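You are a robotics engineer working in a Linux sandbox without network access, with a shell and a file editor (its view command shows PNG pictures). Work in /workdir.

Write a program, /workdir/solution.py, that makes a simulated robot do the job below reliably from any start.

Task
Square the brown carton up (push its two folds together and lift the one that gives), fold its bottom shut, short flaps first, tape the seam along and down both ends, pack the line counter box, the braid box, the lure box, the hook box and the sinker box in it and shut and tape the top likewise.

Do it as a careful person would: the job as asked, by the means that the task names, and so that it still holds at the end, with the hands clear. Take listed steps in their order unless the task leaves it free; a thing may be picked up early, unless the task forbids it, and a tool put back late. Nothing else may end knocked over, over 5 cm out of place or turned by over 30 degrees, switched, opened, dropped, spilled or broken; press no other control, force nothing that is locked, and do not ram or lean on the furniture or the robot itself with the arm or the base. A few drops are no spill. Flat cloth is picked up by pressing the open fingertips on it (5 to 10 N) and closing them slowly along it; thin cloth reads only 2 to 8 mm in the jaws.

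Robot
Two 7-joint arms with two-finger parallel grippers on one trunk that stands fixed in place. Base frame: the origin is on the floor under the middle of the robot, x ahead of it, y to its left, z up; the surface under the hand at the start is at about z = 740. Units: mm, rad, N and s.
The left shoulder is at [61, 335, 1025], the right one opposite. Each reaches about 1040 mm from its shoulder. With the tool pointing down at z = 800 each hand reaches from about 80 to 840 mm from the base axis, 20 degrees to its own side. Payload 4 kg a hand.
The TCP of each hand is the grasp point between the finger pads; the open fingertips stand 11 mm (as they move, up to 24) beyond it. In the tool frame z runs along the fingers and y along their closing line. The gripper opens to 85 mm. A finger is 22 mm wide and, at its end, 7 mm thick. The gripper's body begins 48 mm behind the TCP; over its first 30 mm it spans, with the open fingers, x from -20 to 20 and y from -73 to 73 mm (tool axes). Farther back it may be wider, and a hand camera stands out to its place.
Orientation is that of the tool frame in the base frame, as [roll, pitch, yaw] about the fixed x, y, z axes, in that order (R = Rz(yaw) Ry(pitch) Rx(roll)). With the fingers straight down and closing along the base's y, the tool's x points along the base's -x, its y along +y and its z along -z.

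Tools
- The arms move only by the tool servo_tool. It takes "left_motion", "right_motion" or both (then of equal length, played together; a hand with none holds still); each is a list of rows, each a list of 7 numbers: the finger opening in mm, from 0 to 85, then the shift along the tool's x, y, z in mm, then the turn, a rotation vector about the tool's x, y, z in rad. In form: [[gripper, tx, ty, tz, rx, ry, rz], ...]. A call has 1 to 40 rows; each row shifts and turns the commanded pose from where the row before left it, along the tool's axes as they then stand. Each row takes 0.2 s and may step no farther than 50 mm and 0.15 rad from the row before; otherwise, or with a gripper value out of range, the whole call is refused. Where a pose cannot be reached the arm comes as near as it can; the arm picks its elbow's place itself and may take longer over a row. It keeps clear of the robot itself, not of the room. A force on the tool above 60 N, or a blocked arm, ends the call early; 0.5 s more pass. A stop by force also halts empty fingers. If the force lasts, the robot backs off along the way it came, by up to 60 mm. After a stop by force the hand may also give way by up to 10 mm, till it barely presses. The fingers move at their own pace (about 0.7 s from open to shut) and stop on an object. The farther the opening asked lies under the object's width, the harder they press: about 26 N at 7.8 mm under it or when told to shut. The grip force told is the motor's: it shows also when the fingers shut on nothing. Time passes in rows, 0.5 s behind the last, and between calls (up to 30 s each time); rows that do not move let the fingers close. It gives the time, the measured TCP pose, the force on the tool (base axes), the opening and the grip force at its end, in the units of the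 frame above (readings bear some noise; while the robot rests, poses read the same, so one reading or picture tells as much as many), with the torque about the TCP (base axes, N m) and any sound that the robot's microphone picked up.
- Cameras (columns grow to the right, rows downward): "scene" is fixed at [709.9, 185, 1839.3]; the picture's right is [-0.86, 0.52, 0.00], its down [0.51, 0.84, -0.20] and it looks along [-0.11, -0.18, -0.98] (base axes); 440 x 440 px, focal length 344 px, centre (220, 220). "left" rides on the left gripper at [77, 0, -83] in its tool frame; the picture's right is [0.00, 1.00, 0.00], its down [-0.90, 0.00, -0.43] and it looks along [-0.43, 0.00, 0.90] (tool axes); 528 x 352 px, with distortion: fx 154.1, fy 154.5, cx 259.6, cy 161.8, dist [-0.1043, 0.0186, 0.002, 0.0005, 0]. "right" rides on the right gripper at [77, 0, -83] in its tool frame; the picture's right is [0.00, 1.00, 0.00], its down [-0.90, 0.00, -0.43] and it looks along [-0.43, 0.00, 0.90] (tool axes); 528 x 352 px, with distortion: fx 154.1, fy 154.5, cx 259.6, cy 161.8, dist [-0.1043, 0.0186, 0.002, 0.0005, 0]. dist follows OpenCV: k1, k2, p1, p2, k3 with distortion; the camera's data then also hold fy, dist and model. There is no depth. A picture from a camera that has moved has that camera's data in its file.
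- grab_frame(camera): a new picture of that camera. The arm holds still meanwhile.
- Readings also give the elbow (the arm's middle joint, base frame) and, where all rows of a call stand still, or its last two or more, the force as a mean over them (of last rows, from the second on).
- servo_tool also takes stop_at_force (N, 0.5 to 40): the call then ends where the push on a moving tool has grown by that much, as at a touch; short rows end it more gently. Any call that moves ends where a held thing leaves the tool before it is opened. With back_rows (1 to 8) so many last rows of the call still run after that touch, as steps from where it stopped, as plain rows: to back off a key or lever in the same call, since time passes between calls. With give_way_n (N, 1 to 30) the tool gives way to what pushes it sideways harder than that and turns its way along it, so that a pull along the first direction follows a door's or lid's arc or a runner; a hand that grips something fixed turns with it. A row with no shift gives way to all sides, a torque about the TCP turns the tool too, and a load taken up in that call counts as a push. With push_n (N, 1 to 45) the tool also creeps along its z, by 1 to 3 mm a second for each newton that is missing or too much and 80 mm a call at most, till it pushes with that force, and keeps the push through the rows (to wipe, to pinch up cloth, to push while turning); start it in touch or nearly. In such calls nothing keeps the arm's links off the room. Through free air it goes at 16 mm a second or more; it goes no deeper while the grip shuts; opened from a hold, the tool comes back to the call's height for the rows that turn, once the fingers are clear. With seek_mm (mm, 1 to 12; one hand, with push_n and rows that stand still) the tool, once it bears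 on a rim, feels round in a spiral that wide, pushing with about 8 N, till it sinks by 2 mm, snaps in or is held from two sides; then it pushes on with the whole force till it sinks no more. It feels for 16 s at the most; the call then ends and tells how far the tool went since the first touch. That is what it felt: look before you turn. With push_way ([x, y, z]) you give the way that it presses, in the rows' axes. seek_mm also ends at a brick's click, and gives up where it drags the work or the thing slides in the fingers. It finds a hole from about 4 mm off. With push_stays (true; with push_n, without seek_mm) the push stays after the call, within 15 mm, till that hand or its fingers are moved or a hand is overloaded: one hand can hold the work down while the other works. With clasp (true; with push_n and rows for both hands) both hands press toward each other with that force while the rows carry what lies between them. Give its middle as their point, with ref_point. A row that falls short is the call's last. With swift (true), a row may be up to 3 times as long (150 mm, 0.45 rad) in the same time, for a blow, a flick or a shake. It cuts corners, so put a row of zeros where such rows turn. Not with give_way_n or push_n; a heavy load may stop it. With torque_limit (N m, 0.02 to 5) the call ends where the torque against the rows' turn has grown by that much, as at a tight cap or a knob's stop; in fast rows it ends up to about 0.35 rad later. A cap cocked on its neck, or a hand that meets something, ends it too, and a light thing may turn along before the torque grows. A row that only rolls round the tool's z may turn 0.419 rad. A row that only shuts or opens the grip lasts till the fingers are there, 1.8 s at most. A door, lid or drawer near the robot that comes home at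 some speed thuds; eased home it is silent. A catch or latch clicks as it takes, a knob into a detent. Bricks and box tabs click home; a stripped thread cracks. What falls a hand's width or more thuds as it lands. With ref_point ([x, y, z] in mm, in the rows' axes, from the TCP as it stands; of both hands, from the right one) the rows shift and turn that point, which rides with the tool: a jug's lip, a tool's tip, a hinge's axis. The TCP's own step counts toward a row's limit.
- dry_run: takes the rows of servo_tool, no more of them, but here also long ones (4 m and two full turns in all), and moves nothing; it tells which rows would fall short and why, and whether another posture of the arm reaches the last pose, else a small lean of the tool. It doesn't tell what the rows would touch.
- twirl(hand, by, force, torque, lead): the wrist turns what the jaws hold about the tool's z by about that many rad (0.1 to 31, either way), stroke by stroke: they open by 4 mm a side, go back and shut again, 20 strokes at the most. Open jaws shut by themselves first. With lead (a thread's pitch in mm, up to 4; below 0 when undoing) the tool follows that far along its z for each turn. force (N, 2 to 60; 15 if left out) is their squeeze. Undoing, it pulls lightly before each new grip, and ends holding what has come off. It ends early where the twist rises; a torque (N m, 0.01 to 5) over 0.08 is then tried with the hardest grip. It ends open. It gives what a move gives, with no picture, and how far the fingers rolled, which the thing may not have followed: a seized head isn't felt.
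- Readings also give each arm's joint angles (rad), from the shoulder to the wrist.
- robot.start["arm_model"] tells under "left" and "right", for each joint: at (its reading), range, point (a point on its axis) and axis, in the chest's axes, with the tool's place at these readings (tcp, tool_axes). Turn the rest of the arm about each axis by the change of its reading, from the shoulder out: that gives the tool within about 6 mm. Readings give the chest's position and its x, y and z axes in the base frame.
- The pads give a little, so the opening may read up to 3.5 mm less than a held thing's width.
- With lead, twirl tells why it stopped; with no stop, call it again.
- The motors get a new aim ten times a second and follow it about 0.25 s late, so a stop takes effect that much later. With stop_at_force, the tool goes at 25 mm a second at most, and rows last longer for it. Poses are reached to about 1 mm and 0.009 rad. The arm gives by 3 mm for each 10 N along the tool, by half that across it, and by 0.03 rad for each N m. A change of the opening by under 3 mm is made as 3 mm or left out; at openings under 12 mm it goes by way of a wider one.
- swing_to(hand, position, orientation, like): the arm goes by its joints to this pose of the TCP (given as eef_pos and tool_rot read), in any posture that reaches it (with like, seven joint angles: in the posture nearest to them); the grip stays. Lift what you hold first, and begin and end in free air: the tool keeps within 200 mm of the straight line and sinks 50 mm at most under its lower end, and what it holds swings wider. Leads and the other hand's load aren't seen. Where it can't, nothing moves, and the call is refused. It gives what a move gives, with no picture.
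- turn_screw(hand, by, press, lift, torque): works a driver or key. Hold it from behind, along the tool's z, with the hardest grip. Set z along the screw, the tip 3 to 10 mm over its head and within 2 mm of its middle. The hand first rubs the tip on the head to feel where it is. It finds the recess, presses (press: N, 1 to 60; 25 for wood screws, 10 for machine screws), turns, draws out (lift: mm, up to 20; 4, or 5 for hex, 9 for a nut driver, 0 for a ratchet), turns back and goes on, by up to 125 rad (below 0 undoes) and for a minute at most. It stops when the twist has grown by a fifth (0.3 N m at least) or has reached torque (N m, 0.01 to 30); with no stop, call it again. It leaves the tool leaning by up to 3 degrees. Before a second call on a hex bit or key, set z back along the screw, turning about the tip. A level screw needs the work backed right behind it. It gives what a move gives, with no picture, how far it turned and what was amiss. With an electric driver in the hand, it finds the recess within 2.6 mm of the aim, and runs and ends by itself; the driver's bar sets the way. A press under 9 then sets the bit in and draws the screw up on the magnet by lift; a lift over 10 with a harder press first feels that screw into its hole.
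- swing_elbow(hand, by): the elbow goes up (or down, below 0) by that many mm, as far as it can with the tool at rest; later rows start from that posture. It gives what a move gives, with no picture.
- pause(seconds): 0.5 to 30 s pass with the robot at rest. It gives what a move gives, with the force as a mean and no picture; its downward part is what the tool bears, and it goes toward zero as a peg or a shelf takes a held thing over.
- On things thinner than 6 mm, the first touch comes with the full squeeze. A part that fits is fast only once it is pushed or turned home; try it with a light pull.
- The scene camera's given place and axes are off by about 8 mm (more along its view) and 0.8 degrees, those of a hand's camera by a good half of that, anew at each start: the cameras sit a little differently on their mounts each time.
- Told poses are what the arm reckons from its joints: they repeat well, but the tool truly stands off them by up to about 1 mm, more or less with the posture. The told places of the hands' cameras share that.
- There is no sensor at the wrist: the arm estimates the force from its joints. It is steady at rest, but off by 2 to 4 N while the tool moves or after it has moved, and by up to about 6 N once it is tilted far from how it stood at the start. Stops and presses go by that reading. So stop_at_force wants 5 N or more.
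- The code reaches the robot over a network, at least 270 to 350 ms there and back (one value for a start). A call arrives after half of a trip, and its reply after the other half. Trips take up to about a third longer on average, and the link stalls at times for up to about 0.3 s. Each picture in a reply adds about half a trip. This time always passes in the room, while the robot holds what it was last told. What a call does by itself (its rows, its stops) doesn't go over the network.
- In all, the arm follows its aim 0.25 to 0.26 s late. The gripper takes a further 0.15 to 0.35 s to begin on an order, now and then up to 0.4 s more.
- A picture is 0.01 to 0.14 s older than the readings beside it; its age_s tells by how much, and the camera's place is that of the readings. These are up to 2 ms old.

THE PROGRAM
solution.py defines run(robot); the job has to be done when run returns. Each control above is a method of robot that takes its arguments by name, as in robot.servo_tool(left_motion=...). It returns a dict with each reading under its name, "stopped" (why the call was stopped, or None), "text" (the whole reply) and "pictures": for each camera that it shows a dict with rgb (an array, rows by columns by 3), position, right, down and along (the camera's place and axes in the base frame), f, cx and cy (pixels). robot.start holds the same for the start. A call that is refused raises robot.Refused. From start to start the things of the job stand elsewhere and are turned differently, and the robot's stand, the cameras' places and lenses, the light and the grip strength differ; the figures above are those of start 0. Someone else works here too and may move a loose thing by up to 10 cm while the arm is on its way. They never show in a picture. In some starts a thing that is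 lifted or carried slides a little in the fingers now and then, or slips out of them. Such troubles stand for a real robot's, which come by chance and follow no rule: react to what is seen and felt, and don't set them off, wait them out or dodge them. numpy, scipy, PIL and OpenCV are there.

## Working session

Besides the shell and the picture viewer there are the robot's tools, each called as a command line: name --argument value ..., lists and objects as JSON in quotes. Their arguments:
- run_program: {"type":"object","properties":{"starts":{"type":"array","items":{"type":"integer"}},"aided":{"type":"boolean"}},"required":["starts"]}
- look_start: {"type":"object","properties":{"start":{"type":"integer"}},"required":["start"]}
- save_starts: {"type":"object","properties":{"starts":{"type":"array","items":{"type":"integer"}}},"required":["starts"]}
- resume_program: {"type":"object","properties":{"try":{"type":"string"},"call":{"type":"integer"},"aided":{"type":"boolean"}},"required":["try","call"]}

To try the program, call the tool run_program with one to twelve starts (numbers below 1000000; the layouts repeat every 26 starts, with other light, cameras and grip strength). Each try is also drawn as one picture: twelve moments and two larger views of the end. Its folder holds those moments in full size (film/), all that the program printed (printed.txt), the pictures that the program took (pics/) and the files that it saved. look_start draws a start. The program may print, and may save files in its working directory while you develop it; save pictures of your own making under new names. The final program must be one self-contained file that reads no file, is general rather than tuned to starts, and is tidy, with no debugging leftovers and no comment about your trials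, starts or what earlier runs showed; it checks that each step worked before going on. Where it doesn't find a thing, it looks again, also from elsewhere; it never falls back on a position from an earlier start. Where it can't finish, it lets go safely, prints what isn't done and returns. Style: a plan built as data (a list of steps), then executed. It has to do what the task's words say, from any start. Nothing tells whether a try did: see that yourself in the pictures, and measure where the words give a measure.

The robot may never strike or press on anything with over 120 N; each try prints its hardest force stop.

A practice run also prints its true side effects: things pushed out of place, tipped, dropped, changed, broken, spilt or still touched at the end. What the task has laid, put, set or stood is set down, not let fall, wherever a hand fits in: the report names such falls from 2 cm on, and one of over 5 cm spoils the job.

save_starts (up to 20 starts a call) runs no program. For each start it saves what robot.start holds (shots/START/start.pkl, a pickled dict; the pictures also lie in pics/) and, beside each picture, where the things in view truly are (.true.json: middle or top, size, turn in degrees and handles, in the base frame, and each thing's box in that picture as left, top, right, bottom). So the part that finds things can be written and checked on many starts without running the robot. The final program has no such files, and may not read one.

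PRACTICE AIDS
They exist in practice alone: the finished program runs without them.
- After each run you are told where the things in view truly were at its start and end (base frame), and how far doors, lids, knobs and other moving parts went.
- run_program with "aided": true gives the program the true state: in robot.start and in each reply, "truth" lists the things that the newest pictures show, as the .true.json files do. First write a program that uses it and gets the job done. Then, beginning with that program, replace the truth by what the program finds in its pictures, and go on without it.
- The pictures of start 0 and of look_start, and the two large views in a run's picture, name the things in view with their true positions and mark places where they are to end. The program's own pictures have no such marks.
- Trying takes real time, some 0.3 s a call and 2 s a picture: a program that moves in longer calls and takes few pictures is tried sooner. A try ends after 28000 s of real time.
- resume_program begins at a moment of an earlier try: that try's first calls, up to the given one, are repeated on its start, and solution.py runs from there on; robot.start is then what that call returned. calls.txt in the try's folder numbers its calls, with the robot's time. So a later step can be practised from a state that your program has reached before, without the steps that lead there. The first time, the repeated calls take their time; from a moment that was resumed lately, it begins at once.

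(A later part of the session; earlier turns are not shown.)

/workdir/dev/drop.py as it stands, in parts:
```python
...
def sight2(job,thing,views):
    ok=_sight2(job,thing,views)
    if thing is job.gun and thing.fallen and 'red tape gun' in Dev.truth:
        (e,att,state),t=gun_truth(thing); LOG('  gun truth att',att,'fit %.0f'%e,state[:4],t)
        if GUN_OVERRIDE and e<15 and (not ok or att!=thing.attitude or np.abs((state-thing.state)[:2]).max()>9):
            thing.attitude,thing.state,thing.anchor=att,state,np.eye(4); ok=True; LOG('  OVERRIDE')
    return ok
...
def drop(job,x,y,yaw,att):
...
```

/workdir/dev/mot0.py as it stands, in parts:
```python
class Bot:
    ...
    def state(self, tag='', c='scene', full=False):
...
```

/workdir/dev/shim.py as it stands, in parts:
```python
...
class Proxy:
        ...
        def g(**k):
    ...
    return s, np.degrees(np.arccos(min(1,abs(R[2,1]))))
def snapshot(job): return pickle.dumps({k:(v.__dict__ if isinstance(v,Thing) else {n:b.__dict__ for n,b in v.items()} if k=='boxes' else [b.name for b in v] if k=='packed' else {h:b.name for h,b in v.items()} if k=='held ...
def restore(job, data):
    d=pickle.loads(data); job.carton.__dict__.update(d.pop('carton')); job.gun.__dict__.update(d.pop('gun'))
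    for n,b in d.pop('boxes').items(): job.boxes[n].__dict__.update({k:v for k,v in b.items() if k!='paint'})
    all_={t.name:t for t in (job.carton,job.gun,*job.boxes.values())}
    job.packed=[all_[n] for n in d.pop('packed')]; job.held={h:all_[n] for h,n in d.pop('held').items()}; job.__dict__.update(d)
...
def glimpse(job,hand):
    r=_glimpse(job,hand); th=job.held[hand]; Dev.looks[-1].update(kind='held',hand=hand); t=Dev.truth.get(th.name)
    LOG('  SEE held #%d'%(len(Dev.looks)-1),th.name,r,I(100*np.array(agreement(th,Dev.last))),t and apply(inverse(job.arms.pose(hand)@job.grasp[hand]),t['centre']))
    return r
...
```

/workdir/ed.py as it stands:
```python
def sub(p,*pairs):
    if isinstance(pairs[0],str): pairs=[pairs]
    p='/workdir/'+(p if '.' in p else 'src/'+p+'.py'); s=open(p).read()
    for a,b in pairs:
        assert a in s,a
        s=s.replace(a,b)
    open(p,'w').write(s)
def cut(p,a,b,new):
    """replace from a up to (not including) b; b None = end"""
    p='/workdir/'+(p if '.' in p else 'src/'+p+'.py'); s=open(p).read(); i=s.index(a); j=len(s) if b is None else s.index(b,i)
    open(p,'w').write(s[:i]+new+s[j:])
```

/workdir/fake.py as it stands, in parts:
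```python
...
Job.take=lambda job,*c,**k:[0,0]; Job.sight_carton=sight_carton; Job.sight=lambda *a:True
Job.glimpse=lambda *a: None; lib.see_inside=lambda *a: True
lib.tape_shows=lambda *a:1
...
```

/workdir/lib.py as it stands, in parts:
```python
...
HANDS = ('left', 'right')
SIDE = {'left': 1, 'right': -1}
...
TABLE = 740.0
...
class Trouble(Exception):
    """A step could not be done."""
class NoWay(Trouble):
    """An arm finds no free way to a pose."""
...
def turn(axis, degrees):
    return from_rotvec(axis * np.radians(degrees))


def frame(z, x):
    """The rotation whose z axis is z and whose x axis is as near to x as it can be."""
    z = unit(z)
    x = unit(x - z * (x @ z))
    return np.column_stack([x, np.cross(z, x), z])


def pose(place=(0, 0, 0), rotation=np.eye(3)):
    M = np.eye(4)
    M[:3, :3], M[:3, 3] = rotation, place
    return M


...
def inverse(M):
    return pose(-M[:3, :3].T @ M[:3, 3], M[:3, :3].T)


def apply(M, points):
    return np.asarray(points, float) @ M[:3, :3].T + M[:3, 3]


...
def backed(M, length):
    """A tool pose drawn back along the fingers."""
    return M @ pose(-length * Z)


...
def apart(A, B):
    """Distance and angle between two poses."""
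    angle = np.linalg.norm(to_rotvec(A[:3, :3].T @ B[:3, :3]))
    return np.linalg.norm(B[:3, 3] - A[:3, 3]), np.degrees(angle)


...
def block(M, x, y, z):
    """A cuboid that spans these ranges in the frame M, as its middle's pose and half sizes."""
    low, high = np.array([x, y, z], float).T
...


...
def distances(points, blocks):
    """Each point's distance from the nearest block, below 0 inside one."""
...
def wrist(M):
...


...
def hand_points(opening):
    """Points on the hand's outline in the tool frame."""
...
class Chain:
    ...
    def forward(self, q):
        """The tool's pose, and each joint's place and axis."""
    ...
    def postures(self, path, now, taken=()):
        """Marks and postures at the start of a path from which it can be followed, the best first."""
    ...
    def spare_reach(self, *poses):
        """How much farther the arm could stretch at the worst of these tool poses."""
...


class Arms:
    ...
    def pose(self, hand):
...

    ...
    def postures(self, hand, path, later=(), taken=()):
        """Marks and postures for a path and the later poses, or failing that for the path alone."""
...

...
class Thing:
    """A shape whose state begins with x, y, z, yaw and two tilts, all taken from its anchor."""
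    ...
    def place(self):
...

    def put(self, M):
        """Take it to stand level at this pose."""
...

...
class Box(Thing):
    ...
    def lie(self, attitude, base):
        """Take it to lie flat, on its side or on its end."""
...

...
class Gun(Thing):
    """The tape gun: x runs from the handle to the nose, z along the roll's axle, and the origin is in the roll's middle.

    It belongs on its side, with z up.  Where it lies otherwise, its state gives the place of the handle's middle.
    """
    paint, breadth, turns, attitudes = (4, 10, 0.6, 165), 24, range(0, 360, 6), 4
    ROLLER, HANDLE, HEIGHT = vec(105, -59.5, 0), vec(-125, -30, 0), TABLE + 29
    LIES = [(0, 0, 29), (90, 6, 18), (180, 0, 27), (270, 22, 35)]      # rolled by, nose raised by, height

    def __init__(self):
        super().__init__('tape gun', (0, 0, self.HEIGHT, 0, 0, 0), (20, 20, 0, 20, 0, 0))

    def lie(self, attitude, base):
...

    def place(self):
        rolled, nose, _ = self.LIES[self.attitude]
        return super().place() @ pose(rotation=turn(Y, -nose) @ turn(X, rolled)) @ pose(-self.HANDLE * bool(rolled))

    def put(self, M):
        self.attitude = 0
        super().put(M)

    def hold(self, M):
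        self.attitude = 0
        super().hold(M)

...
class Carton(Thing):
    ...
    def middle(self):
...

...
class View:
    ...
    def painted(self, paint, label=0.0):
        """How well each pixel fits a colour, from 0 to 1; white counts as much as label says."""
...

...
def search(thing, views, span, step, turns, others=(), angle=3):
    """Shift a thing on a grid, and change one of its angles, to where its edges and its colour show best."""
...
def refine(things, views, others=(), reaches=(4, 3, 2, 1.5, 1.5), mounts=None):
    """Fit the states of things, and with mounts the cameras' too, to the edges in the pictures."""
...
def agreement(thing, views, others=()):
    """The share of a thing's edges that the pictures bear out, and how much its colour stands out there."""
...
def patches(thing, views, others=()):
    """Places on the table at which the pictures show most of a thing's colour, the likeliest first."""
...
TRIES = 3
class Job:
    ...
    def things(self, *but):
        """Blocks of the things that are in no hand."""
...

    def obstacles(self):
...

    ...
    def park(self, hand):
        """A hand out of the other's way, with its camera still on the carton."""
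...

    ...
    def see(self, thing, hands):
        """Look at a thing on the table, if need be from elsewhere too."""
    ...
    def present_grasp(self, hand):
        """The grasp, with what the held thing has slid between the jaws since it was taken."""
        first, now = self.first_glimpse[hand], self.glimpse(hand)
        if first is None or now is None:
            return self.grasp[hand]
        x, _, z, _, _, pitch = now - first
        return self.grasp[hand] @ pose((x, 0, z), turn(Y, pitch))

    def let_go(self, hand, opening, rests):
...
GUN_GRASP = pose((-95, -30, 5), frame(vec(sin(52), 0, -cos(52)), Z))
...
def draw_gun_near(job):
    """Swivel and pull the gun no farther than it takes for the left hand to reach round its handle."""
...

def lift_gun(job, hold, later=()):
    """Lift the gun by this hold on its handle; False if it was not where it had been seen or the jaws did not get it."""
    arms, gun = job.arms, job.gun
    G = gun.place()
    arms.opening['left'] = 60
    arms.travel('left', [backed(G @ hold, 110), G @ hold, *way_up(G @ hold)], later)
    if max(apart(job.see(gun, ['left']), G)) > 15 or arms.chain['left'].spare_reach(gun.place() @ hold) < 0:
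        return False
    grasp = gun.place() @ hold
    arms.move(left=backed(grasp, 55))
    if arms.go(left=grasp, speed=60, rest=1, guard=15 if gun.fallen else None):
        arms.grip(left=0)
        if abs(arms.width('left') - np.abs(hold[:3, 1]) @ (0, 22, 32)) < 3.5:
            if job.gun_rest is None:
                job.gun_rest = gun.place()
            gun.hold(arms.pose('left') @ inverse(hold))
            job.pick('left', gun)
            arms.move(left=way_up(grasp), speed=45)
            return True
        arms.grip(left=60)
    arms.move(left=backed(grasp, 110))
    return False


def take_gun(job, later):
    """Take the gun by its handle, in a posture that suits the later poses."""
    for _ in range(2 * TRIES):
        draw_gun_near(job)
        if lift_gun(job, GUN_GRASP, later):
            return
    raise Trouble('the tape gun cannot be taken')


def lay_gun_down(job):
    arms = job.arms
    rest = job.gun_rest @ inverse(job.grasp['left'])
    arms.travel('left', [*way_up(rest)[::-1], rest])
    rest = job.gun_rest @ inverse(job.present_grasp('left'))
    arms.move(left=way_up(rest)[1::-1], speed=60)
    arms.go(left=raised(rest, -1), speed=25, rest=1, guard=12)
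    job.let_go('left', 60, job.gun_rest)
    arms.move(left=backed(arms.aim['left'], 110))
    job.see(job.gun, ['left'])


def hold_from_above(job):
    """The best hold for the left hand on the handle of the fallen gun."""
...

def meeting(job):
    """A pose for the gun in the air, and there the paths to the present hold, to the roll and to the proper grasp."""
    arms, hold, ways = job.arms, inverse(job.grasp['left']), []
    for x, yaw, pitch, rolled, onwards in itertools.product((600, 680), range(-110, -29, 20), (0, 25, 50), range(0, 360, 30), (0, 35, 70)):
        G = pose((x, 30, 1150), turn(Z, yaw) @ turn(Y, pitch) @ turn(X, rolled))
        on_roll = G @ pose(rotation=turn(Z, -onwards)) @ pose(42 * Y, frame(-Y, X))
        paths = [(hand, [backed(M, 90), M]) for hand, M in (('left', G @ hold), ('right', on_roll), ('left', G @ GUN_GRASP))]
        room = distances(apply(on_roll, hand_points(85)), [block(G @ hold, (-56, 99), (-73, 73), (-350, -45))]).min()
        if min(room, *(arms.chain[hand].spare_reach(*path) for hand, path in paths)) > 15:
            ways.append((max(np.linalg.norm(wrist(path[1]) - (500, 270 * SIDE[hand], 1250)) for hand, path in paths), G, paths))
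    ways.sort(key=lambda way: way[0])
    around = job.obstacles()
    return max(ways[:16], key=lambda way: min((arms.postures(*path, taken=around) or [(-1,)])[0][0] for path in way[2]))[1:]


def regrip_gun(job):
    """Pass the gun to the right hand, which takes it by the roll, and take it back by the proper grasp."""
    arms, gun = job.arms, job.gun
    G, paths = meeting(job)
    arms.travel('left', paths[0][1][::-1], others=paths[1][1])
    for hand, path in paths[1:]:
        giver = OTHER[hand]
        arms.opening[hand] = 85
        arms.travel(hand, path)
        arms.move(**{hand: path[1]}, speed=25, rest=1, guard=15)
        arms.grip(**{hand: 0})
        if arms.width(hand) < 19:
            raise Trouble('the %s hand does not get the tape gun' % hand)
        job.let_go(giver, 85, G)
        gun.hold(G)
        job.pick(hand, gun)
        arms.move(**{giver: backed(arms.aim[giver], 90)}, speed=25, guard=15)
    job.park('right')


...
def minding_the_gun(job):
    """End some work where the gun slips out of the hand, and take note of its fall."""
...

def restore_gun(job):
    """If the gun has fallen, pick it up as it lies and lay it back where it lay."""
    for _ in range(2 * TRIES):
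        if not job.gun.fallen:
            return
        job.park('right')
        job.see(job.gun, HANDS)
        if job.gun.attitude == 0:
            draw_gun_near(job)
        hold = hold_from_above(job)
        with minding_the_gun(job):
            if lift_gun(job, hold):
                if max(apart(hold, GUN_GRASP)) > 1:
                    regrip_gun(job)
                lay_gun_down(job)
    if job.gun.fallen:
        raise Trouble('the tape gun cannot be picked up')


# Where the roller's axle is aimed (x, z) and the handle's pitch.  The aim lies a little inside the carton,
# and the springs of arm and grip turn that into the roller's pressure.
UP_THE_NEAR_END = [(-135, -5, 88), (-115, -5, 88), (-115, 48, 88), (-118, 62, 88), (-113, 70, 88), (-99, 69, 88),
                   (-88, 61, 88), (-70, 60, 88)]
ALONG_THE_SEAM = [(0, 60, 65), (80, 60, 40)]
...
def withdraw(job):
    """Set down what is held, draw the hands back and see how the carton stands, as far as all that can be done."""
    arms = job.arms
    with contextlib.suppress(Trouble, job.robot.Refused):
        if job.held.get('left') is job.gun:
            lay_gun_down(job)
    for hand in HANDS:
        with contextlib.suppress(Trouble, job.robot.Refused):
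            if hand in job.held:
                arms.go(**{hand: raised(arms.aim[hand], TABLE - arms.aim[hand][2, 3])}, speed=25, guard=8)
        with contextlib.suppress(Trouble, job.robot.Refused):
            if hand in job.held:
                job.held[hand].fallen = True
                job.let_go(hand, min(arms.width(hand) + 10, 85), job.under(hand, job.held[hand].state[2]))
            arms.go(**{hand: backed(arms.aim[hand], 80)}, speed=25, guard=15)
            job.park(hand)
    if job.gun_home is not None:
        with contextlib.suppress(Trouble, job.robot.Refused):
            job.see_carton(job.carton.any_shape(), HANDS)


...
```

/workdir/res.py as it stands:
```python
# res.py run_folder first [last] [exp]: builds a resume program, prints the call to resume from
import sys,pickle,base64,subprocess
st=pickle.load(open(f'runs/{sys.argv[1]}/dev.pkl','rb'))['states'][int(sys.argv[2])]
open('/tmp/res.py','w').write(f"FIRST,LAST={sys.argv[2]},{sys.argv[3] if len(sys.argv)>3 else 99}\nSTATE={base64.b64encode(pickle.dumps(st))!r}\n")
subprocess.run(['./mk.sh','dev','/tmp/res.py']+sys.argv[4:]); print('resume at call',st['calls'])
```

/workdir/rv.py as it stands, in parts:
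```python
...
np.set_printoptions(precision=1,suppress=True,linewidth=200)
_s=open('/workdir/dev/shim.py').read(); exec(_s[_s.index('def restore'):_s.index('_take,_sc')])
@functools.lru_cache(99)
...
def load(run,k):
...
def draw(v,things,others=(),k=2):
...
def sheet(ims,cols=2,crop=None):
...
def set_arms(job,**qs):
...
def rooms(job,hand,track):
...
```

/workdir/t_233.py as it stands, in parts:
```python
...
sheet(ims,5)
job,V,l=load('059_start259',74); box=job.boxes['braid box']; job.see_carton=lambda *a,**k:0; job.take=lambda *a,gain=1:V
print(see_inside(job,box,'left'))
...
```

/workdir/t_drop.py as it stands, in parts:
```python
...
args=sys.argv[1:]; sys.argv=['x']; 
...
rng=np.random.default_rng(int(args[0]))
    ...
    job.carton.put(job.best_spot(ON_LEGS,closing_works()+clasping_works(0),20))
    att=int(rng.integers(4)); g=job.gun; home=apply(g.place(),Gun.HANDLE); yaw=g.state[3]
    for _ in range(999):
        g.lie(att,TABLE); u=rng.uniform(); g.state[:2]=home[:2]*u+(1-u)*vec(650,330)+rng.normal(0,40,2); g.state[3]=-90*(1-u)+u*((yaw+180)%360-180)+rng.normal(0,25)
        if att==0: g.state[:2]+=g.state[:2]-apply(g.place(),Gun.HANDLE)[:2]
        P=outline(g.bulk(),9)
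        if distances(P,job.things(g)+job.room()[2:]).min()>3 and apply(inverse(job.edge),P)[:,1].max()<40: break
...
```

```bash
cd /workdir && cat > t_g.py <<'E'
from rv import *
for k in (6,9):
    job,V,l=load('059_start259',k); g=job.gun; g.lie(0,TABLE); others=job.things(g); first=g.state.copy(); print(first)
    for p in patches(g,V,others):
        g.state=np.r_[p,first[2],0,first[4:]]; search(g,V,56,8,g.turns,others); a=g.state.copy(); search(g,V,9,3,range(-6,7,2),others); refine([g],V,others); print(p,a[[0,1,3]],g.state[[0,1,3]],100*np.array(agreement(g,V,others)))
    g.state[[0,1,3]]=1112,113,304; refine([g],V,others); print('true',g.state,100*np.array(agreement(g,V,others)))
job,V,l=load('059_start259',6); g=job.gun; g.state[[0,1,3]]=1112,113,304
sheet([draw(v,[g],k=1) for v in V]+[cv2.cvtColor((v.painted(g.paint)*255).astype(np.uint8),cv2.COLOR_GRAY2BGR) for v in V],3)
E
python t_g.py
```

```text
[900.  100.  769.  141.2   0.    0. ]
[1002.  212.] [978. 204. 126.] [977.9 202.4 124.7] [25.5 25.2]
[1098.  404.] [1058.  404.   60.] [1058.6  400.8   60.5] [27.1 13.6]
[354. -16.] [370. -24. 132.] [372.9 -23.5 135.8] [26.1 10.4]
[414. -10.] [374. -26. 138.] [372.4 -24.7 130.1] [26.3  8. ]
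true [1115.7  111.6  769.   304.1    0.     0. ] [75.7 21.9]
[900.  100.  769.  141.2   0.    0. ]
[1002.  206.] [978. 206. 126.] [980.4 208.8 122.3] [27.6 32.7]
[1104.  404.] [1104.  380.   42.] [1105.5  379.9   43.6] [25.  18.2]
[1128.  110.] [1120.  110.  306.] [1116.3  111.4  304.1] [75.2 26. ]
[384.  50.] [384.  42. 312.] [387.2  41.  314. ] [26.   6.6]
true [1116.3  111.4  769.   304.1    0.     0. ] [75.2 26. ]
```

```bash
cd /workdir && python - <<'E'
from ed import *
sub('30_things',('''    It belongs on its side, with z up.  Where it lies otherwise, its state gives the place of the handle's middle.
''','''    It belongs on its side, with z up.  Its state gives the place of the handle's middle.
'''),("pose(-self.HANDLE * bool(rolled))","pose(-self.HANDLE)"),("super().put(M)","super().put(M @ pose(self.HANDLE))"),("super().hold(M)","super().hold(M @ pose(self.HANDLE))"))
sub('50_job',('''        first, now = self.first_glimpse[hand], self.glimpse(hand)
        if first is None or now is None:
            return self.grasp[hand]
        x, _, z, _, _, pitch = now - first
        return self.grasp[hand] @ pose((x, 0, z), turn(Y, pitch))
''','''        thing, first, now = self.held[hand], self.first_glimpse[hand], self.glimpse(hand)
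        thing.state[:] = 0 if first is None or now is None else (now - first) * (1, 0, 1, 0, 0, 1)
        return inverse(self.arms.pose(hand)) @ thing.place()
'''))
cut('70_shut','def restore_gun','# Where the roller','''def restore_gun(job):
    """If the gun has fallen, pick it up as it lies and lay it back where it lay."""
    gun = job.gun
    for _ in range(2 * TRIES):
        if gun.fallen:
            job.park('right')
            job.see(gun, HANDS)
            gun.fallen = False
        if job.gun_rest is None or (np.array(apart(gun.place(), job.gun_rest)) < (20, 6)).all():
            return
        if gun.attitude == 0:
            draw_gun_near(job)
        hold = hold_from_above(job)
        with minding_the_gun(job):
            gun.fallen = not lift_gun(job, hold, 15)
            if not gun.fallen:
                if max(apart(hold, GUN_GRASP)) > 1:
                    regrip_gun(job)
                lay_gun_down(job)
    raise Trouble('the tape gun cannot be put back')


''')
sub('70_shut',("def lift_gun(job, hold, later=()):","def lift_gun(job, hold, guard, later=()):"),("guard=15 if gun.fallen else None","guard=guard"),("lift_gun(job, GUN_GRASP, later)","lift_gun(job, GUN_GRASP, None, later)"))
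sub('dev/shim.py',("def snapshot(job): return pickle.dumps({k:","def snapshot(job): return pickle.dumps({'v2':1}|{k:"),
("    for n,b in d.pop('boxes')","    g=job.gun\n    if not d.pop('v2',0) and not g.attitude:\n        if np.allclose(g.anchor,np.eye(4)): g.put(Thing.place(g))\n        else: g.hold(Thing.place(g))\n    for n,b in d.pop('boxes')"))
sub('dev/drop.py',("if thing is job.gun and thing.fallen and","if thing is job.gun and (thing.fallen or thing.attitude) and"))
sub('t_drop.py',"        if att==0: g.state[:2]+=g.state[:2]-apply(g.place(),Gun.HANDLE)[:2]\n","")
E
grep -n "gun.state" src/*.py
echo "DROPS=[(770,290,-80,2),(760,290,-30,3)]" > /tmp/d.py && python res.py 053_start124 5 4 dev/drop.py /tmp/d.py
```

```text
resume at call 92
```

resume_program --try "053_start124" --call 92 --aided true

```text
start 124: the program ran to its end; ended at 279 s after 20 calls; force stops 0; side effects: pc gun is still touched; pc carton left bottom is still touched; picture: runs/060_start124/film.png
truly, at the start (base frame, mm): line counter box middle [509.0, -200.0, 760.0], turned -169.0 degrees; brown carton inside top [631.0, 177.0, 818.0], turned -128.0 degrees; braid box middle [463.0, -115.0, 758.0], turned -142.0 degrees; lure box middle [400.0, -64.0, 754.0], turned -141.0 degrees; hook box middle [308.0, -52.0, 752.0], turned -41.0 degrees; sinker box middle [326.0, 43.0, 754.0], turned -110.0 degrees; brown carton left bottom flap middle [621.0, 229.0, 748.0], turned to 0.0 degrees (shut 90.0, open 0.0); brown carton front bottom flap middle [596.0, 204.0, 742.0], turned to 0.0 degrees (shut 90.0, open 0.0); brown carton back top flap middle [646.0, -23.0, 751.0], turned to 0.0 degrees (shut 90.0, open 0.0); brown carton back wall middle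 [575.0, 31.0, 751.0], turned to 178.0 degrees (shut 90.0, open 0.0); brown carton back bottom flap middle [505.0, 85.0, 751.0], turned to 0.0 degrees (shut 90.0, open 0.0); brown carton left wall middle [688.0, 178.0, 748.0], turned to 2.0 degrees (shut 90.0, open 0.0); carton leaflet middle [787.0, -250.0, 825.0], turned -142.0 degrees; brown carton front top flap middle [737.0, 96.0, 742.0], turned to 0.0 degrees (shut 90.0, open 0.0); brown carton left top flap middle [755.0, 126.0, 748.0], turned to 0.0 degrees (shut 90.0, open 0.0)
truly, at the end (base frame, mm): brown carton middle [507.0, 105.0, 866.0], turned -85.0 degrees; line counter box middle [509.0, -200.0, 760.0], turned -169.0 degrees; brown carton inside top [583.0, 111.0, 911.0], turned -85.0 degrees; braid box middle [463.0, -115.0, 758.0], turned -142.0 degrees; lure box middle [400.0, -64.0, 754.0], turned -141.0 degrees; hook box middle [308.0, -52.0, 752.0], turned -41.0 degrees; sinker box middle [326.0, 43.0, 754.0], turned -110.0 degrees; red tape gun middle [656.0, 58.0, 1155.0], turned -30.0 degrees; brown carton right bottom flap middle [592.0, -5.0, 951.0], turned to -0.0 degrees (shut 90.0, open 0.0); brown carton front bottom flap middle [507.0, 105.0, 955.0], turned to 0.2 degrees (shut 90.0, open 0.0); brown carton left bottom flap middle [575.0, 218.0, 951.0], turned to 0.3 degrees (shut 90.0, open 0.0); brown carton back bottom flap middle [661.0, 108.0, 955.0], turned to -0.3 degrees (shut 90.0, open 0.0); brown carton right wall middle [592.0, -5.0, 866.0], turned to 86.2 degrees (shut 90.0, open 0.0); brown carton left wall middle [575.0, 218.0, 866.0], turned to 86.2 degrees (shut 90.0, open 0.0); brown carton back wall middle [660.0, 108.0, 866.0], turned to 93.8 degrees (shut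 90.0, open 0.0); brown carton right top flap middle [592.0, -5.0, 782.0], turned to -0.0 degrees (shut 90.0, open 0.0)
truly, parts that move: brown carton left bottom flap turns from 90 (shut) to 0 (open) degrees: 0 at the start, 0 to 0.3 on the way, 0.3 at the end; brown carton front bottom flap turns from 90 (shut) to 0 (open) degrees: 0 at the start, 0 to 0.2 on the way, 0.2 at the end; brown carton back top flap turns from 90 (shut) to 0 (open) degrees: 0 at the start, 0 to 0 on the way, 0 at the end; brown carton back wall turns from 90 (shut) to 0 (open) degrees: 178 at the start, 45 to 178 on the way, 93.8 at the end; brown carton back bottom flap turns from 90 (shut) to 0 (open) degrees: 0 at the start, -2.5 to 0 on the way, -0.3 at the end; brown carton left wall turns from 90 (shut) to 0 (open) degrees: 2 at the start, 2 to 135 on the way, 86.2 at the end; brown carton front top flap turns from 90 (shut) to 0 (open) degrees: 0 at the start, 0 to 0.1 on the way, 0.1 at the end; brown carton left top flap turns from 90 (shut) to 0 (open) degrees: 0 at the start, 0 to 0 on the way, -0 at the end
FAILED step -1 Trouble("a move ended early (stopped in row 14 (left hand): the force on the tool changed by as much as was asked; the commanded pose now lies on the row's line, as far along as the tool got)")
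```

```bash
cd /workdir && cut -c1-200 runs/060_start124/log.txt | grep -v "^  File\|^    "; ls runs/060_start124/film
```

```text
94 228s servo park R 371 -426 1021 F 1 0 0 g54.3 q[-150 50 -67 193 -60 133 228]  
==== 50 drop (770, 290, -80, 2)
96 234s servo lift_gun L 839 174 841 F -2 -1 2 g59.9 q[5 104 13 126 163 -64 -122]  
  SEE tape gun #0  0s a67 34 [882.1 135.1 -42.1] err [ 4.8 -2.2  0.  -1.1  0. ]
99 236s servo lift_gun L 872 144 807 F -2 -2 1 g59.9 q[10 116 15 109 166 -63 -132]  
100 238s servo lift_gun L 903 116 773 F -2 -1 2 g59.9 q[14 129 19 88 170 -62 -146]  
101 241s servo lift_gun L 903 116 773 F -2 -0 2 g22.7 q[14 129 19 88 170 -62 -146]  
  SEE held #1 tape gun [-0.3 -0.2  2.4 -1.9 -0.3 -0.4] 72 5 None
103 247s servo lift_gun L 830 182 924 F -2 0 -2 g22.7 q[8 89 20 127 176 -72 -141]  
105 258s servo regrip_gun L 613 103 1161 F 0 -3 -1 g22.7 q[-21 90 -38 204 91 -176 -250]  
107 263s servo regrip_gun R 624 -70 1085 F -1 1 -1 g85.1 q[-54 138 -97 186 -180 116 176]  
108 268s servo regrip_gun R 663 -2 1130 F -1 -1 -2 g85.1 q[-38 133 -105 172 -193 107 174]  
109 272s servo regrip_gun R 663 -2 1130 F -0 1 -1 g50.1 q[-39 133 -105 172 -193 107 173]  
110 275s servo let_go L 612 103 1161 F -0 -2 3 g85.1 q[-21 90 -38 205 91 -176 -250]  
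  SEE held #2 tape gun None 23 0 None
112 279s servo regrip_gun L 580 143 1137 F -1 -3 4 g85.1 q[-40 96 -46 214 109 -173 -238]  STOP 18 stopped in row 14 (left hand): the force on the tool changed
Traceback (most recent call last):
<run_path>.Trouble: a move ended early (stopped in row 14 (left hand): the force on the tool changed by as much as was asked; the commanded pose now lies on the row's line, as far along as the tool go

00_0s.png
01_14s.png
02_35s.png
03_71s.png
04_89s.png
05_109s.png
06_132s.png
07_173s.png
08_207s.png
09_234s.png
10_263s.png
11_279s.png
```

View /workdir/runs/060_start124/film.png

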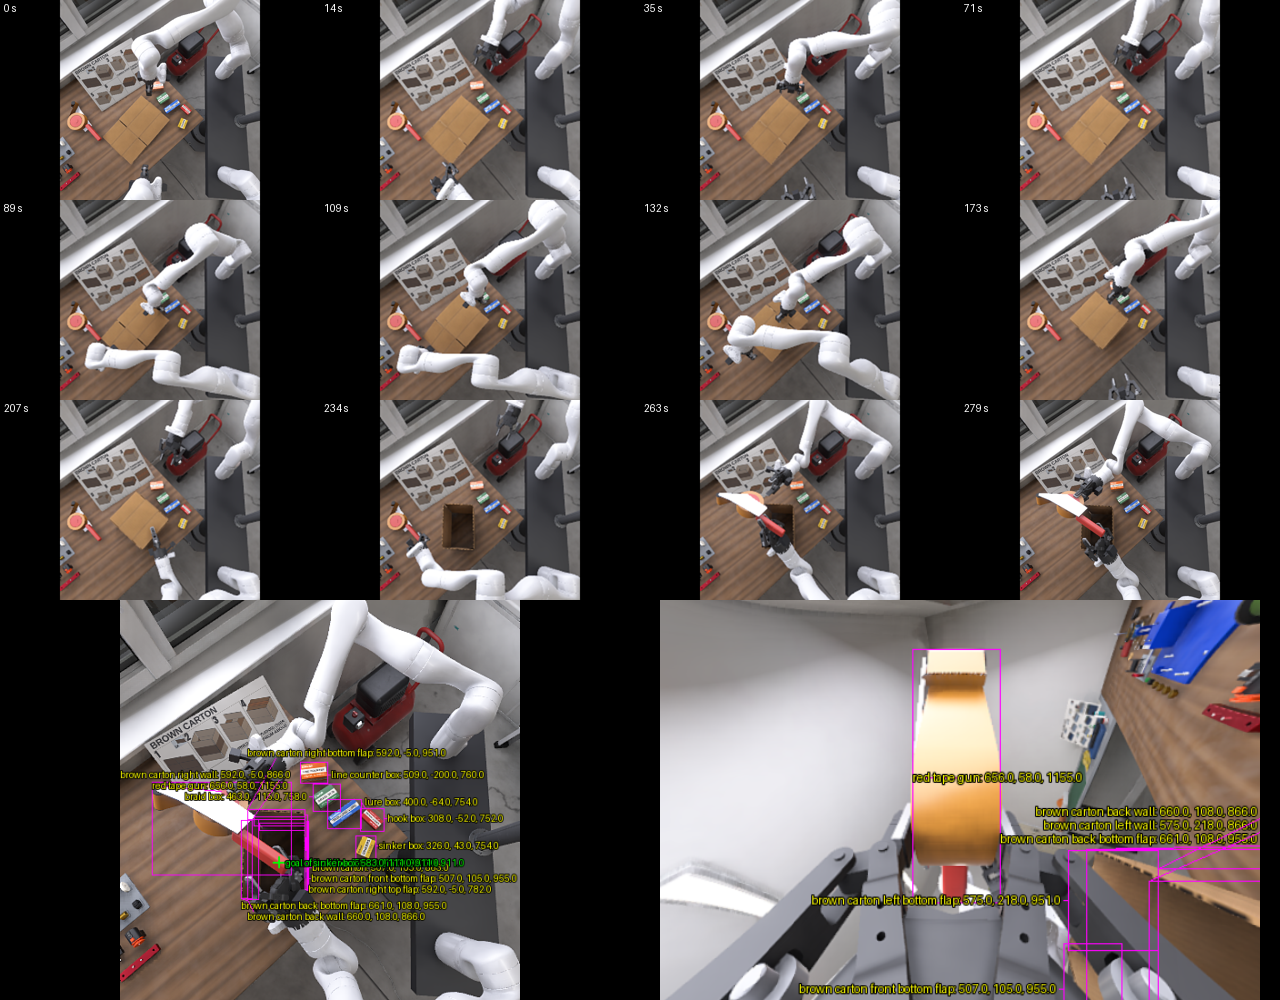

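```bash
cd /workdir && cat > t_meet.py <<'E'
from rv import *
job,V,l=load('060_start124',2)
set_arms(job,left=([-40,96,-46,214,109,-173,-238],85),right=([-39,133,-105,172,-193,107,173],50))
a=job.arms
for q in ([-21,90,-38,205,91,-176,-250],[-40,96,-46,214,109,-173,-238]):
    q=np.array(q)/100; rooms(job,'left',[q]); M,J,_=a.chain['left'].forward(q); print(J[[3,5,6]],M[:3,3],M[:3,2]*100,M[:3,0]*100)
print(job.carton.state)
E
python t_meet.py
```

```text
[ 609.  100. 1161.] 28 hand-things; 
[[ 379.7  404.2 1288.2]
 [ 447.3  306.5  997. ]
 [ 534.8  194.7 1085.9]] [ 609.   100.  1161.3] [ 52.3 -66.7  53.1] [ 73.    2.8 -68.3]
[ 581.  142. 1136.] -1 hand-things; 
[[ 373.6  469.2 1268.4]
 [ 417.4  353.8  979.2]
 [ 505.7  239.3 1063.8]] [ 580.6  142.3 1135.6] [ 52.8 -68.3  50.5] [ 72.8   5.6 -68.4]
[579.3  96.7 866.   95.1   0.3  -0.4  86.   -0.3  -0.6   3.7   2.8  -0.3   1.6   0.5  -0.5]
```

```bash
cd /workdir && python - <<'E'
from ed import *
cut('70_shut','def meeting','def regrip_gun','''def meeting(job):
    """A pose for the gun in the air, and there the paths to the present hold, to the roll and to the proper grasp."""
    arms, hold, around, ways = job.arms, inverse(job.grasp['left']), job.obstacles(), []
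    for place, yaw, pitch, rolled, onwards in itertools.product(
            [(x, 30, z) for x in (600, 680) for z in (1150, 1220)], range(-110, -29, 20), (0, 25, 50), range(0, 360, 30), (0, 35, 70)):
        G = pose(place, turn(Z, yaw) @ turn(Y, pitch) @ turn(X, rolled))
        on_roll = G @ pose(rotation=turn(Z, -onwards)) @ pose(42 * Y, frame(-Y, X))
        paths = [(hand, [backed(M, 90), M]) for hand, M in (('left', G @ hold), ('right', on_roll), ('left', G @ GUN_GRASP))]
        if all(arms.chain[hand].spare_reach(*path) > 15 and wrist(path[0])[2] > 1050 for hand, path in paths) and \\
                distances(apply(on_roll, hand_points(85)), [block(G @ hold, (-56, 99), (-73, 73), (-350, -45))]).min() > 15:
            ways.append((max(np.linalg.norm(wrist(path[1]) - (500, 270 * SIDE[hand], 1270)) for hand, path in paths), G, paths))
    if not ways:
        raise NoWay('the hands find no way to meet at the tape gun')
    ways.sort(key=lambda way: way[0])
    return max(ways[:16], key=lambda way: min((arms.postures(*path, taken=around) or [(-1,)])[0][0] for path in way[2]))[1:]


''')
E
cat src/*.py > lib.py
timeout 570 python t_drop.py 2 20 7 > /tmp/a.txt 2>&1 & timeout 570 python t_drop.py 3 20 7 > /tmp/b.txt 2>&1; wait; cat /tmp/a.txt /tmp/b.txt | sort -k3,3n | sed 's/[a-z_]* limit q. .;//g' | grep "TROUBLE\|;\|Err" | cut -c1-200; cat /tmp/a.txt /tmp/b.txt | wc -l;  python res.py 053_start124 5 4 dev/drop.py /tmp/d.py
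```

```text
12 att 0 [741. 241. -47.] car [650.  90.  95.] sw 1 6s lay_gun_down l table -183; lay_gun_down l arm-thing -25; let_go l table -192; let_go l arm-thing -25;
14 att 0 [818. 247. -26.] car [580.  90.  95.] TROUBLE a move ended early (out of reach) in ['restore_gun:1764', 'lay_gun_down:1676'] sw 1 1s lay_gun_down l REACH -20;
21 att 0 [781. 200. -45.] car [660.  70.  90.] TROUBLE a move ended early (out of reach) in ['restore_gun:1764', 'lay_gun_down:1676'] sw 4 6s  lay_gun_down l REACH 27;
6 att 0 [768. 330. -44.] car [620. 140. 105.] TROUBLE a move ended early (out of reach) in ['restore_gun:1764', 'lay_gun_down:1676'] sw 1 1s lay_gun_down l REACH -15;
6 att 0 [851. 235. -37.] car [620. 140. 105.] TROUBLE a move ended early (out of reach) in ['restore_gun:1764', 'lay_gun_down:1676'] sw 2 1s lay_gun_down l REACH -15;
9 att 0 [662. 327. -71.] car [560. 160. 110.] TROUBLE a move ended early (out of reach) in ['restore_gun:1764', 'lay_gun_down:1676'] sw 0 1s lay_gun_down l REACH -16;
1 att 1 [804. 267. -83.] car [620.  70.  90.] TROUBLE the left arm finds no way to [801. 294. 860.] in ['restore_gun:1760', 'lift_gun:1643', 'travel:79'] sw 0 3s
11 att 1 [896. 152. -13.] car [640.  40.  85.] TROUBLE a move ended early (out of reach) in ['restore_gun:1764', 'lay_gun_down:1676'] sw 2 7s lay_gun_down l REACH -21;
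14 att 1 [714. 285. -73.] car [580.  90.  95.] sw 3 7s lay_gun_down l arm-thing -49; let_go l arm-thing -48;
15 att 1 [814. 228. -41.] car [630.  90.  95.] sw 2 7s lay_gun_down l arm-thing -50; let_go l arm-thing -46;
16 att 1 [793. 149. -50.] car [620.  30.  80.] TROUBLE a move ended early (out of reach) in ['restore_gun:1764', 'lay_gun_down:1676'] sw 3 7s lay_gun_down l REACH -22;
20 att 1 [882. 118. -65.] car [590.  70.  90.] sw 2 7s lay_gun_down l arm-thing -50; let_go l arm-thing -50;
21 att 1 [851. 219. -42.] car [660.  70.  90.] TROUBLE a move ended early (out of reach) in ['restore_gun:1764', 'lay_gun_down:1676'] sw 3 7s lay_gun_down l REACH -15;
22 att 1 [858. 336. -64.] car [620.  90.  95.] TROUBLE the tape gun cannot be put back in [] sw 1 2s
24 att 1 [731. 256. -23.] car [600.   0.  75.] TROUBLE a move ended early (out of reach) in ['restore_gun:1764', 'lay_gun_down:1676'] sw 2 7s lay_gun_down l REACH -13;
5 att 1 [927. 241. -52.] car [620. 110. 100.] TROUBLE a move ended early (out of reach) in ['restore_gun:1764', 'lay_gun_down:1676'] sw 3 7s lay_gun_down l REACH 154;
6 att 1 [939. 223. -29.] car [620. 140. 105.] sw 4 7s lay_gun_down l arm-thing -41; let_go l arm-thing -32;
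0 att 2 [709. 319. -57.] car [600. 140. 110.] TROUBLE a move ended early (out of reach) in ['restore_gun:1764', 'lay_gun_down:1676'] sw 6 12s lay_gun_down l REACH -16;
12 att 2 [808. 162. -51.] car [650.  90.  95.] TROUBLE the left arm finds no way to [ 607.  209. 1216.] in ['restore_gun:1763', 'regrip_gun:1723', 'travel:79'] sw 1 8s lift_gun l hand-thing -5;
13 att 2 [671. 299. -49.] car [610.  20.  80.] TROUBLE a move ended early (out of reach) in ['restore_gun:1764', 'lay_gun_down:1676'] sw 5 10s lay_gun_down l arm-thing -17; lay_gun_down l REACH -18;
16 att 2 [718. 217. -30.] car [620.  30.  80.] TROUBLE a move ended early (out of reach) in ['restore_gun:1764', 'lay_gun_down:1676'] sw 8 13s lay_gun_down l arm-thing -23; lay_gun_down l REACH -15;
2 att 2 [823. 170. -50.] car [640.  70.  90.] TROUBLE a move ended early (out of reach) in ['restore_gun:1764', 'lay_gun_down:1676'] sw 5 9s lay_gun_down l REACH -23;
21 att 2 [857. 173. -29.] car [660.  70.  90.] TROUBLE the left arm finds no way to [ 607.  209. 1216.] in ['restore_gun:1763', 'regrip_gun:1723', 'travel:79'] sw 3 14s
25 att 2 [865. 293. -45.] car [660. 100. 100.] TROUBLE the left arm finds no way to [ 607.  209. 1216.] in ['restore_gun:1763', 'regrip_gun:1723', 'travel:79'] sw 9 16s
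5 att 2 [902. 171. -38.] car [620. 110. 100.] TROUBLE the left arm finds no way to [ 607.  209. 1216.] in ['restore_gun:1763', 'regrip_gun:1723', 'travel:79'] sw 12 17s
7 att 2 [807. 225. -58.] car [630.  90.  95.] TROUBLE a move ended early (out of reach) in ['restore_gun:1764', 'lay_gun_down:1676'] sw 8 11s lay_gun_down l REACH -17;
8 att 2 [806. 197. -23.] car [580. 110. 100.] TROUBLE the left arm finds no way to [ 607.  209. 1216.] in ['restore_gun:1763', 'regrip_gun:1723', 'travel:79'] sw 2 13s
11 att 3 [845. 167. -44.] car [640.  40.  85.] TROUBLE a move ended early (out of reach) in ['restore_gun:1764', 'lay_gun_down:1676'] sw 2 9s  lay_gun_down l arm-thing -36; lay_gun_down l hand-thing -
14 att 3 [782. 311. -70.] car [580.  90.  95.] TROUBLE a move ended early (out of reach) in ['restore_gun:1764', 'lay_gun_down:1676'] sw 3 6s  lay_gun_down l table -341; lay_gun_down l arm-thing -177;
15 att 3 [860. 197. -49.] car [630.  90.  95.] TROUBLE a move ended early (out of reach) in ['restore_gun:1764', 'lay_gun_down:1676'] sw 2 6s  lay_gun_down l table -260; lay_gun_down l arm-thing -77; 
20 att 3 [811. 194. -80.] car [590.  70.  90.] TROUBLE a move ended early (out of reach) in ['restore_gun:1764', 'lay_gun_down:1676'] sw 6 8s  lay_gun_down l table -282; lay_gun_down l arm-thing -102;
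4 att 3 [874. 244. -35.] car [620.  90.  95.] sw 8 8s  lay_gun_down l table -375; lay_gun_down l arm-thing -210; let_go l table -392; let_go l arm-thing -210;
40
resume at call 92
```

```bash
cd /workdir && python - <<'E'
from ed import *
sub('fake.py',"Job.glimpse=lambda *a: None;","Job.glimpse=lambda job,h: job.held[h].hold(job.arms.pose(h)@job.grasp[h]);")
sub('t_drop.py',"att=int(rng.integers(4));","att=int(rng.choice(eval(args[3]))) if len(args)>3 else int(rng.integers(4));")
E
timeout 570 python t_drop.py 4 4 3 "[2]" > /tmp/a.txt 2>&1 & timeout 570 python t_drop.py 5 4 3 "[2]" > /tmp/b.txt 2>&1; wait; cat /tmp/a.txt /tmp/b.txt | cut -c1-330 | head -40
```

```text
  spare [-70, -59, -59, -60, -79] postures 0 carton [600. 120. 105.] gun [ 864.  290. -106.] [1053.  141.]
  before (array([-119.,   42.,  -23.,  194.,  -72.,  145.,  245.]), array([ 371., -425., 1020.]))
  now [ 863.  257. 1092.] [   3.   96.   61.   46. -107.  135.   94.] turn (np.float64(219.64623962817555), np.float64(116.01882304876077))
   None no follow
   0 no follow
   100 no follow
18 att 2 [ 864.  290. -106.] car [600. 120. 105.] TROUBLE the left arm finds no way to [846. 225. 875.] in ['restore_gun:1760', 'lift_gun:1643', 'travel:79'] sw 1 4s
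24 att 2 [813. 228. -49.] car [600.   0.  75.] sw 7 10s
  spare [-18, -9, -9, -8, -28] postures 0 carton [520.  90.  95.] gun [ 823.  318. -108.] [1023.  150.]
  before (array([-67.,  43.,  46., 196., -83., 165., 264.]), array([ 371., -425., 1020.]))
  now [ 838.  288. 1092.] [  -5.   96.   55.   46. -109.  145.  110.] turn (np.float64(222.23648309890655), np.float64(121.25235762937007))
   None no follow
   0 no follow
   100 no follow
3 att 2 [ 823.  318. -108.] car [520.  90.  95.] TROUBLE the left arm finds no way to [802. 254. 875.] in ['restore_gun:1760', 'lift_gun:1643', 'travel:79'] sw 1 4s
20 att 2 [743. 253. -46.] car [590.  70.  90.] sw 5 9s
  spare [82, 112] postures 9 carton [650.  90.  95.] gun [0. 0. 0.] [1039.  111.]
   [ -61.  121. -104.   98.  -90.  167.  -25.] [ 607.  209. 1216.] 167 hand-other; 
   [ -52.  111.  -70.   99. -117.  182.  -16.] [ 607.  209. 1216.] 167 hand-other; 
  before (array([ -22.,  100.,  -29.,  116., -150.,  180.,  154.]), array([ 621.,  -94., 1181.]))
  now [ 607.  209. 1396.] [ -44.   95.  -65.   64. -140.  184.  -60.] turn (np.float64(180.0), np.float64(0.0))
   None [ 607.  209. 1396.] 100 hand-room; [ 606.  209. 1276.] 172 hand-other; 
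   0 [ 607.  209. 1396.] 100 hand-room; [ 607.  209. 1396.] 100 hand-room; [ 606.  209. 1276.] 172 hand-other; 
   100 [ 607.  209. 1396.] 100 hand-room; [ 567.  218. 1496.] 0 hand-room; [ 575.  216. 1440.] 56 hand-room; [ 591.  213. 1328.] 168 hand-room; [ 606.  209. 1216.] 167 hand-other; 
17 att 2 [864. 221. -24.] car [650.  90.  95.] TROUBLE the left arm finds no way to [ 607.  209. 1216.] in ['restore_gun:1763', 'regrip_gun:1723', 'travel:79'] sw 6 14s
20 att 2 [709. 213. -53.] car [590.  70.  90.] sw 7 5s lift_gun l hand-thing -4;
  spare [83, 114] postures 8 carton [520.  90.  95.] gun [0. 0. 0.] [1023.  150.]
   [ -61.  121. -104.   98.  -90.  167.  -25.] [ 607.  209. 1216.] 168 hand-other; 
   [ -53.  111.  -70.   98. -117.  182.  -16.] [ 607.  209. 1216.] 168 hand-other; 
  before (array([ -46.,  117.,  -92.,  114., -104.,  145.,  143.]), array([ 621.,  -94., 1181.]))
  now [ 607.  209. 1396.] [ -44.   95.  -65.   64. -140.  184.  -60.] turn (np.float64(180.0), np.float64(0.0))
   None [ 607.  209. 1396.] 100 hand-room; [ 606.  209. 1276.] 173 hand-other; 
   0 [ 607.  209. 1396.] 100 hand-room; [ 607.  209. 1396.] 100 hand-room; [ 606.  209. 1276.] 173 hand-other; 
   100 [ 607.  209. 1396.] 100 hand-room; [ 577.  216. 1496.] 0 hand-room; [ 583.  214. 1440.] 56 hand-room; [ 595.  212. 1328.] 168 hand-room; [ 606.  209. 1216.] 168 hand-other; 
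3 att 2 [775. 222. -22.] car [520.  90.  95.] TROUBLE the left arm finds no way to [ 607.  209. 1216.] in ['restore_gun:1763', 'regrip_gun:1723', 'travel:79'] sw 9 16s
  spare [85, 116] postures 8 carton [660. 100. 100.] gun [0. 0. 0.] [1113.  111.]
   [ -61.  121. -104.   98.  -90.  167.  -25.] [ 607.  209. 1216.] 168 hand-other; 
   [ -53.  111.  -70.   98. -117.  182.  -16.] [ 607.  209. 1216.] 168 hand-other; 
  before (array([ -46.,  117.,  -92.,  114., -104.,  145.,  143.]), array([ 621.,  -94., 1181.]))
  now [ 607.  209. 1396.] [ -44.   95.  -65.   64. -140.  184.  -60.] turn (np.float64(180.0), np.float64(0.0))
```

```bash
cd /workdir && python - <<'E'
from ed import *
sub('70_shut',("[backed(M, 90), M]) for hand, M in (('left', G @ hold)","[backed(M, 150), M]) for hand, M in (('left', G @ hold)"),("backed(arms.aim[giver], 90)","backed(arms.aim[giver], 150)"),("wrist(path[0])[2] > 1050","wrist(path[0])[2] > 1040"))
E
cat src/*.py > lib.py
timeout 570 python t_drop.py 2 20 7 "[0,1,1,2,2,2,3]" > /tmp/a.txt 2>&1 & timeout 570 python t_drop.py 3 20 7 "[0,1,1,2,2,2,3]" > /tmp/b.txt 2>&1; wait; cat /tmp/a.txt /tmp/b.txt | sort -k3,3n | sed 's/[a-z_]* limit q. .;//g' | grep "TROUBLE\|;\|Err" | cut -c1-170; cat /tmp/a.txt /tmp/b.txt | wc -l;  python res.py 053_start124 5 4 dev/drop.py /tmp/d.py
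```

```text
1 att 1 [804. 267. -83.] car [620.  70.  90.] TROUBLE the left arm finds no way to [801. 294. 860.] in ['restore_gun:1760', 'lift_gun:1643', 'travel:79'] sw 0 3s
12 att 1 [741. 241. -47.] car [650.  90.  95.] sw 2 6s lift_gun l table -0; 
22 att 1 [858. 336. -64.] car [620.  90.  95.] TROUBLE the tape gun cannot be put back in [] sw 1 2s
12 att 2 [808. 162. -51.] car [650.  90.  95.] sw 3 5s lift_gun l hand-thing -5;
25 att 2 [865. 293. -45.] car [660. 100. 100.] sw 12 10s regrip_gun r arm-thing -4;
5 att 2 [902. 171. -38.] car [620. 110. 100.] TROUBLE the right arm finds no way to [ 631. -151. 1163.] in ['restore_gun:1763', 'regrip_gun:1723', 'travel:79'] sw 1 11s
5 att 2 [927. 241. -52.] car [620. 110. 100.] TROUBLE the right arm finds no way to [ 631. -151. 1163.] in ['restore_gun:1763', 'regrip_gun:1723', 'travel:79'] sw 1 11s
8 att 2 [806. 197. -23.] car [580. 110. 100.] TROUBLE the left arm finds no way to [840. 191. 924.] in ['restore_gun:1764', 'lay_gun_down:1674', 'travel:79'] sw 8 21s
11 att 3 [845. 167. -44.] car [640.  40.  85.] TROUBLE the left arm finds no way to [ 501.  214. 1331.] in ['restore_gun:1763', 'regrip_gun:1723', 'travel:79'] sw 1 13s 
40
resume at call 92
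```

```bash
cd /workdir && python - <<'E'
from ed import *
sub('90_plan',"        if job.held.get('left') is job.gun:\n","        if job.held.get('left') is job.gun and held_properly(job):\n")
sub('70_shut',("def lay_gun_down(job):","""def held_properly(job):
    return max(apart(inverse(job.grasp['left']), GUN_GRASP)) < 1


def lay_gun_down(job):"""),("""        hold = hold_from_above(job)
        with minding_the_gun(job):
            gun.fallen = not lift_gun(job, hold, 15)
            if not gun.fallen:
                if max(apart(hold, GUN_GRASP)) > 1:
""","""        with minding_the_gun(job):
            gun.fallen = not lift_gun(job, hold_from_above(job), 15)
            if not gun.fallen:
                if not held_properly(job):
"""))
E
python res.py 053_start124 5 4 dev/drop.py /tmp/d.py
```

```text
resume at call 92
```

resume_program --try "053_start124" --call 92 --aided true

```text
start 124: the program ran to its end; ended at 276 s after 53 calls; force stops 0; side effects: pc gun is still touched; picture: runs/061_start124/film.png
truly, at the start (base frame, mm): line counter box middle [509.0, -200.0, 760.0], turned -169.0 degrees; brown carton inside top [631.0, 177.0, 818.0], turned -128.0 degrees; braid box middle [463.0, -115.0, 758.0], turned -142.0 degrees; lure box middle [400.0, -64.0, 754.0], turned -141.0 degrees; hook box middle [308.0, -52.0, 752.0], turned -41.0 degrees; sinker box middle [326.0, 43.0, 754.0], turned -110.0 degrees; brown carton left bottom flap middle [621.0, 229.0, 748.0], turned to 0.0 degrees (shut 90.0, open 0.0); brown carton front bottom flap middle [596.0, 204.0, 742.0], turned to 0.0 degrees (shut 90.0, open 0.0); brown carton back top flap middle [646.0, -23.0, 751.0], turned to 0.0 degrees (shut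 90.0, open 0.0); brown carton back wall middle [575.0, 31.0, 751.0], turned to 178.0 degrees (shut 90.0, open 0.0); brown carton back bottom flap middle [505.0, 85.0, 751.0], turned to 0.0 degrees (shut 90.0, open 0.0); brown carton left wall middle [688.0, 178.0, 748.0], turned to 2.0 degrees (shut 90.0, open 0.0); carton leaflet middle [787.0, -250.0, 825.0], turned -142.0 degrees; brown carton front top flap middle [737.0, 96.0, 742.0], turned to 0.0 degrees (shut 90.0, open 0.0); brown carton left top flap middle [755.0, 126.0, 748.0], turned to 0.0 degrees (shut 90.0, open 0.0)
truly, at the end (base frame, mm): brown carton middle [502.0, 97.0, 866.0], turned -85.0 degrees; line counter box middle [509.0, -200.0, 760.0], turned -169.0 degrees; brown carton inside top [579.0, 104.0, 911.0], turned -85.0 degrees; braid box middle [463.0, -115.0, 758.0], turned -142.0 degrees; lure box middle [400.0, -64.0, 754.0], turned -141.0 degrees; hook box middle [308.0, -52.0, 752.0], turned -41.0 degrees; sinker box middle [326.0, 43.0, 754.0], turned -110.0 degrees; red tape gun middle [801.0, 162.0, 1383.0], turned -46.0 degrees; brown carton back bottom flap middle [656.0, 100.0, 955.0], turned to -0.2 degrees (shut 90.0, open 0.0); brown carton left bottom flap middle [570.0, 210.0, 951.0], turned to -0.0 degrees (shut 90.0, open 0.0)
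truly, parts that move: brown carton left bottom flap turns from 90 (shut) to 0 (open) degrees: 0 at the start, 0 to 0 on the way, -0 at the end; brown carton front bottom flap turns from 90 (shut) to 0 (open) degrees: 0 at the start, 0 to 0.1 on the way, 0.1 at the end; brown carton back top flap turns from 90 (shut) to 0 (open) degrees: 0 at the start, 0 to 0 on the way, 0 at the end; brown carton back wall turns from 90 (shut) to 0 (open) degrees: 178 at the start, 94 to 178 on the way, 94 at the end; brown carton back bottom flap turns from 90 (shut) to 0 (open) degrees: 0 at the start, -0.2 to 0 on the way, -0.2 at the end; brown carton left wall turns from 90 (shut) to 0 (open) degrees: 2 at the start, 2 to 86 on the way, 86 at the end; brown carton front top flap turns from 90 (shut) to 0 (open) degrees: 0 at the start, 0 to 0.1 on the way, 0.1 at the end; brown carton left top flap turns from 90 (shut) to 0 (open) degrees: 0 at the start, 0 to 0 on the way, -0 at the end
FAILED step -1 NoWay('the left arm finds no way to [  586.   126.  1243.]')
```

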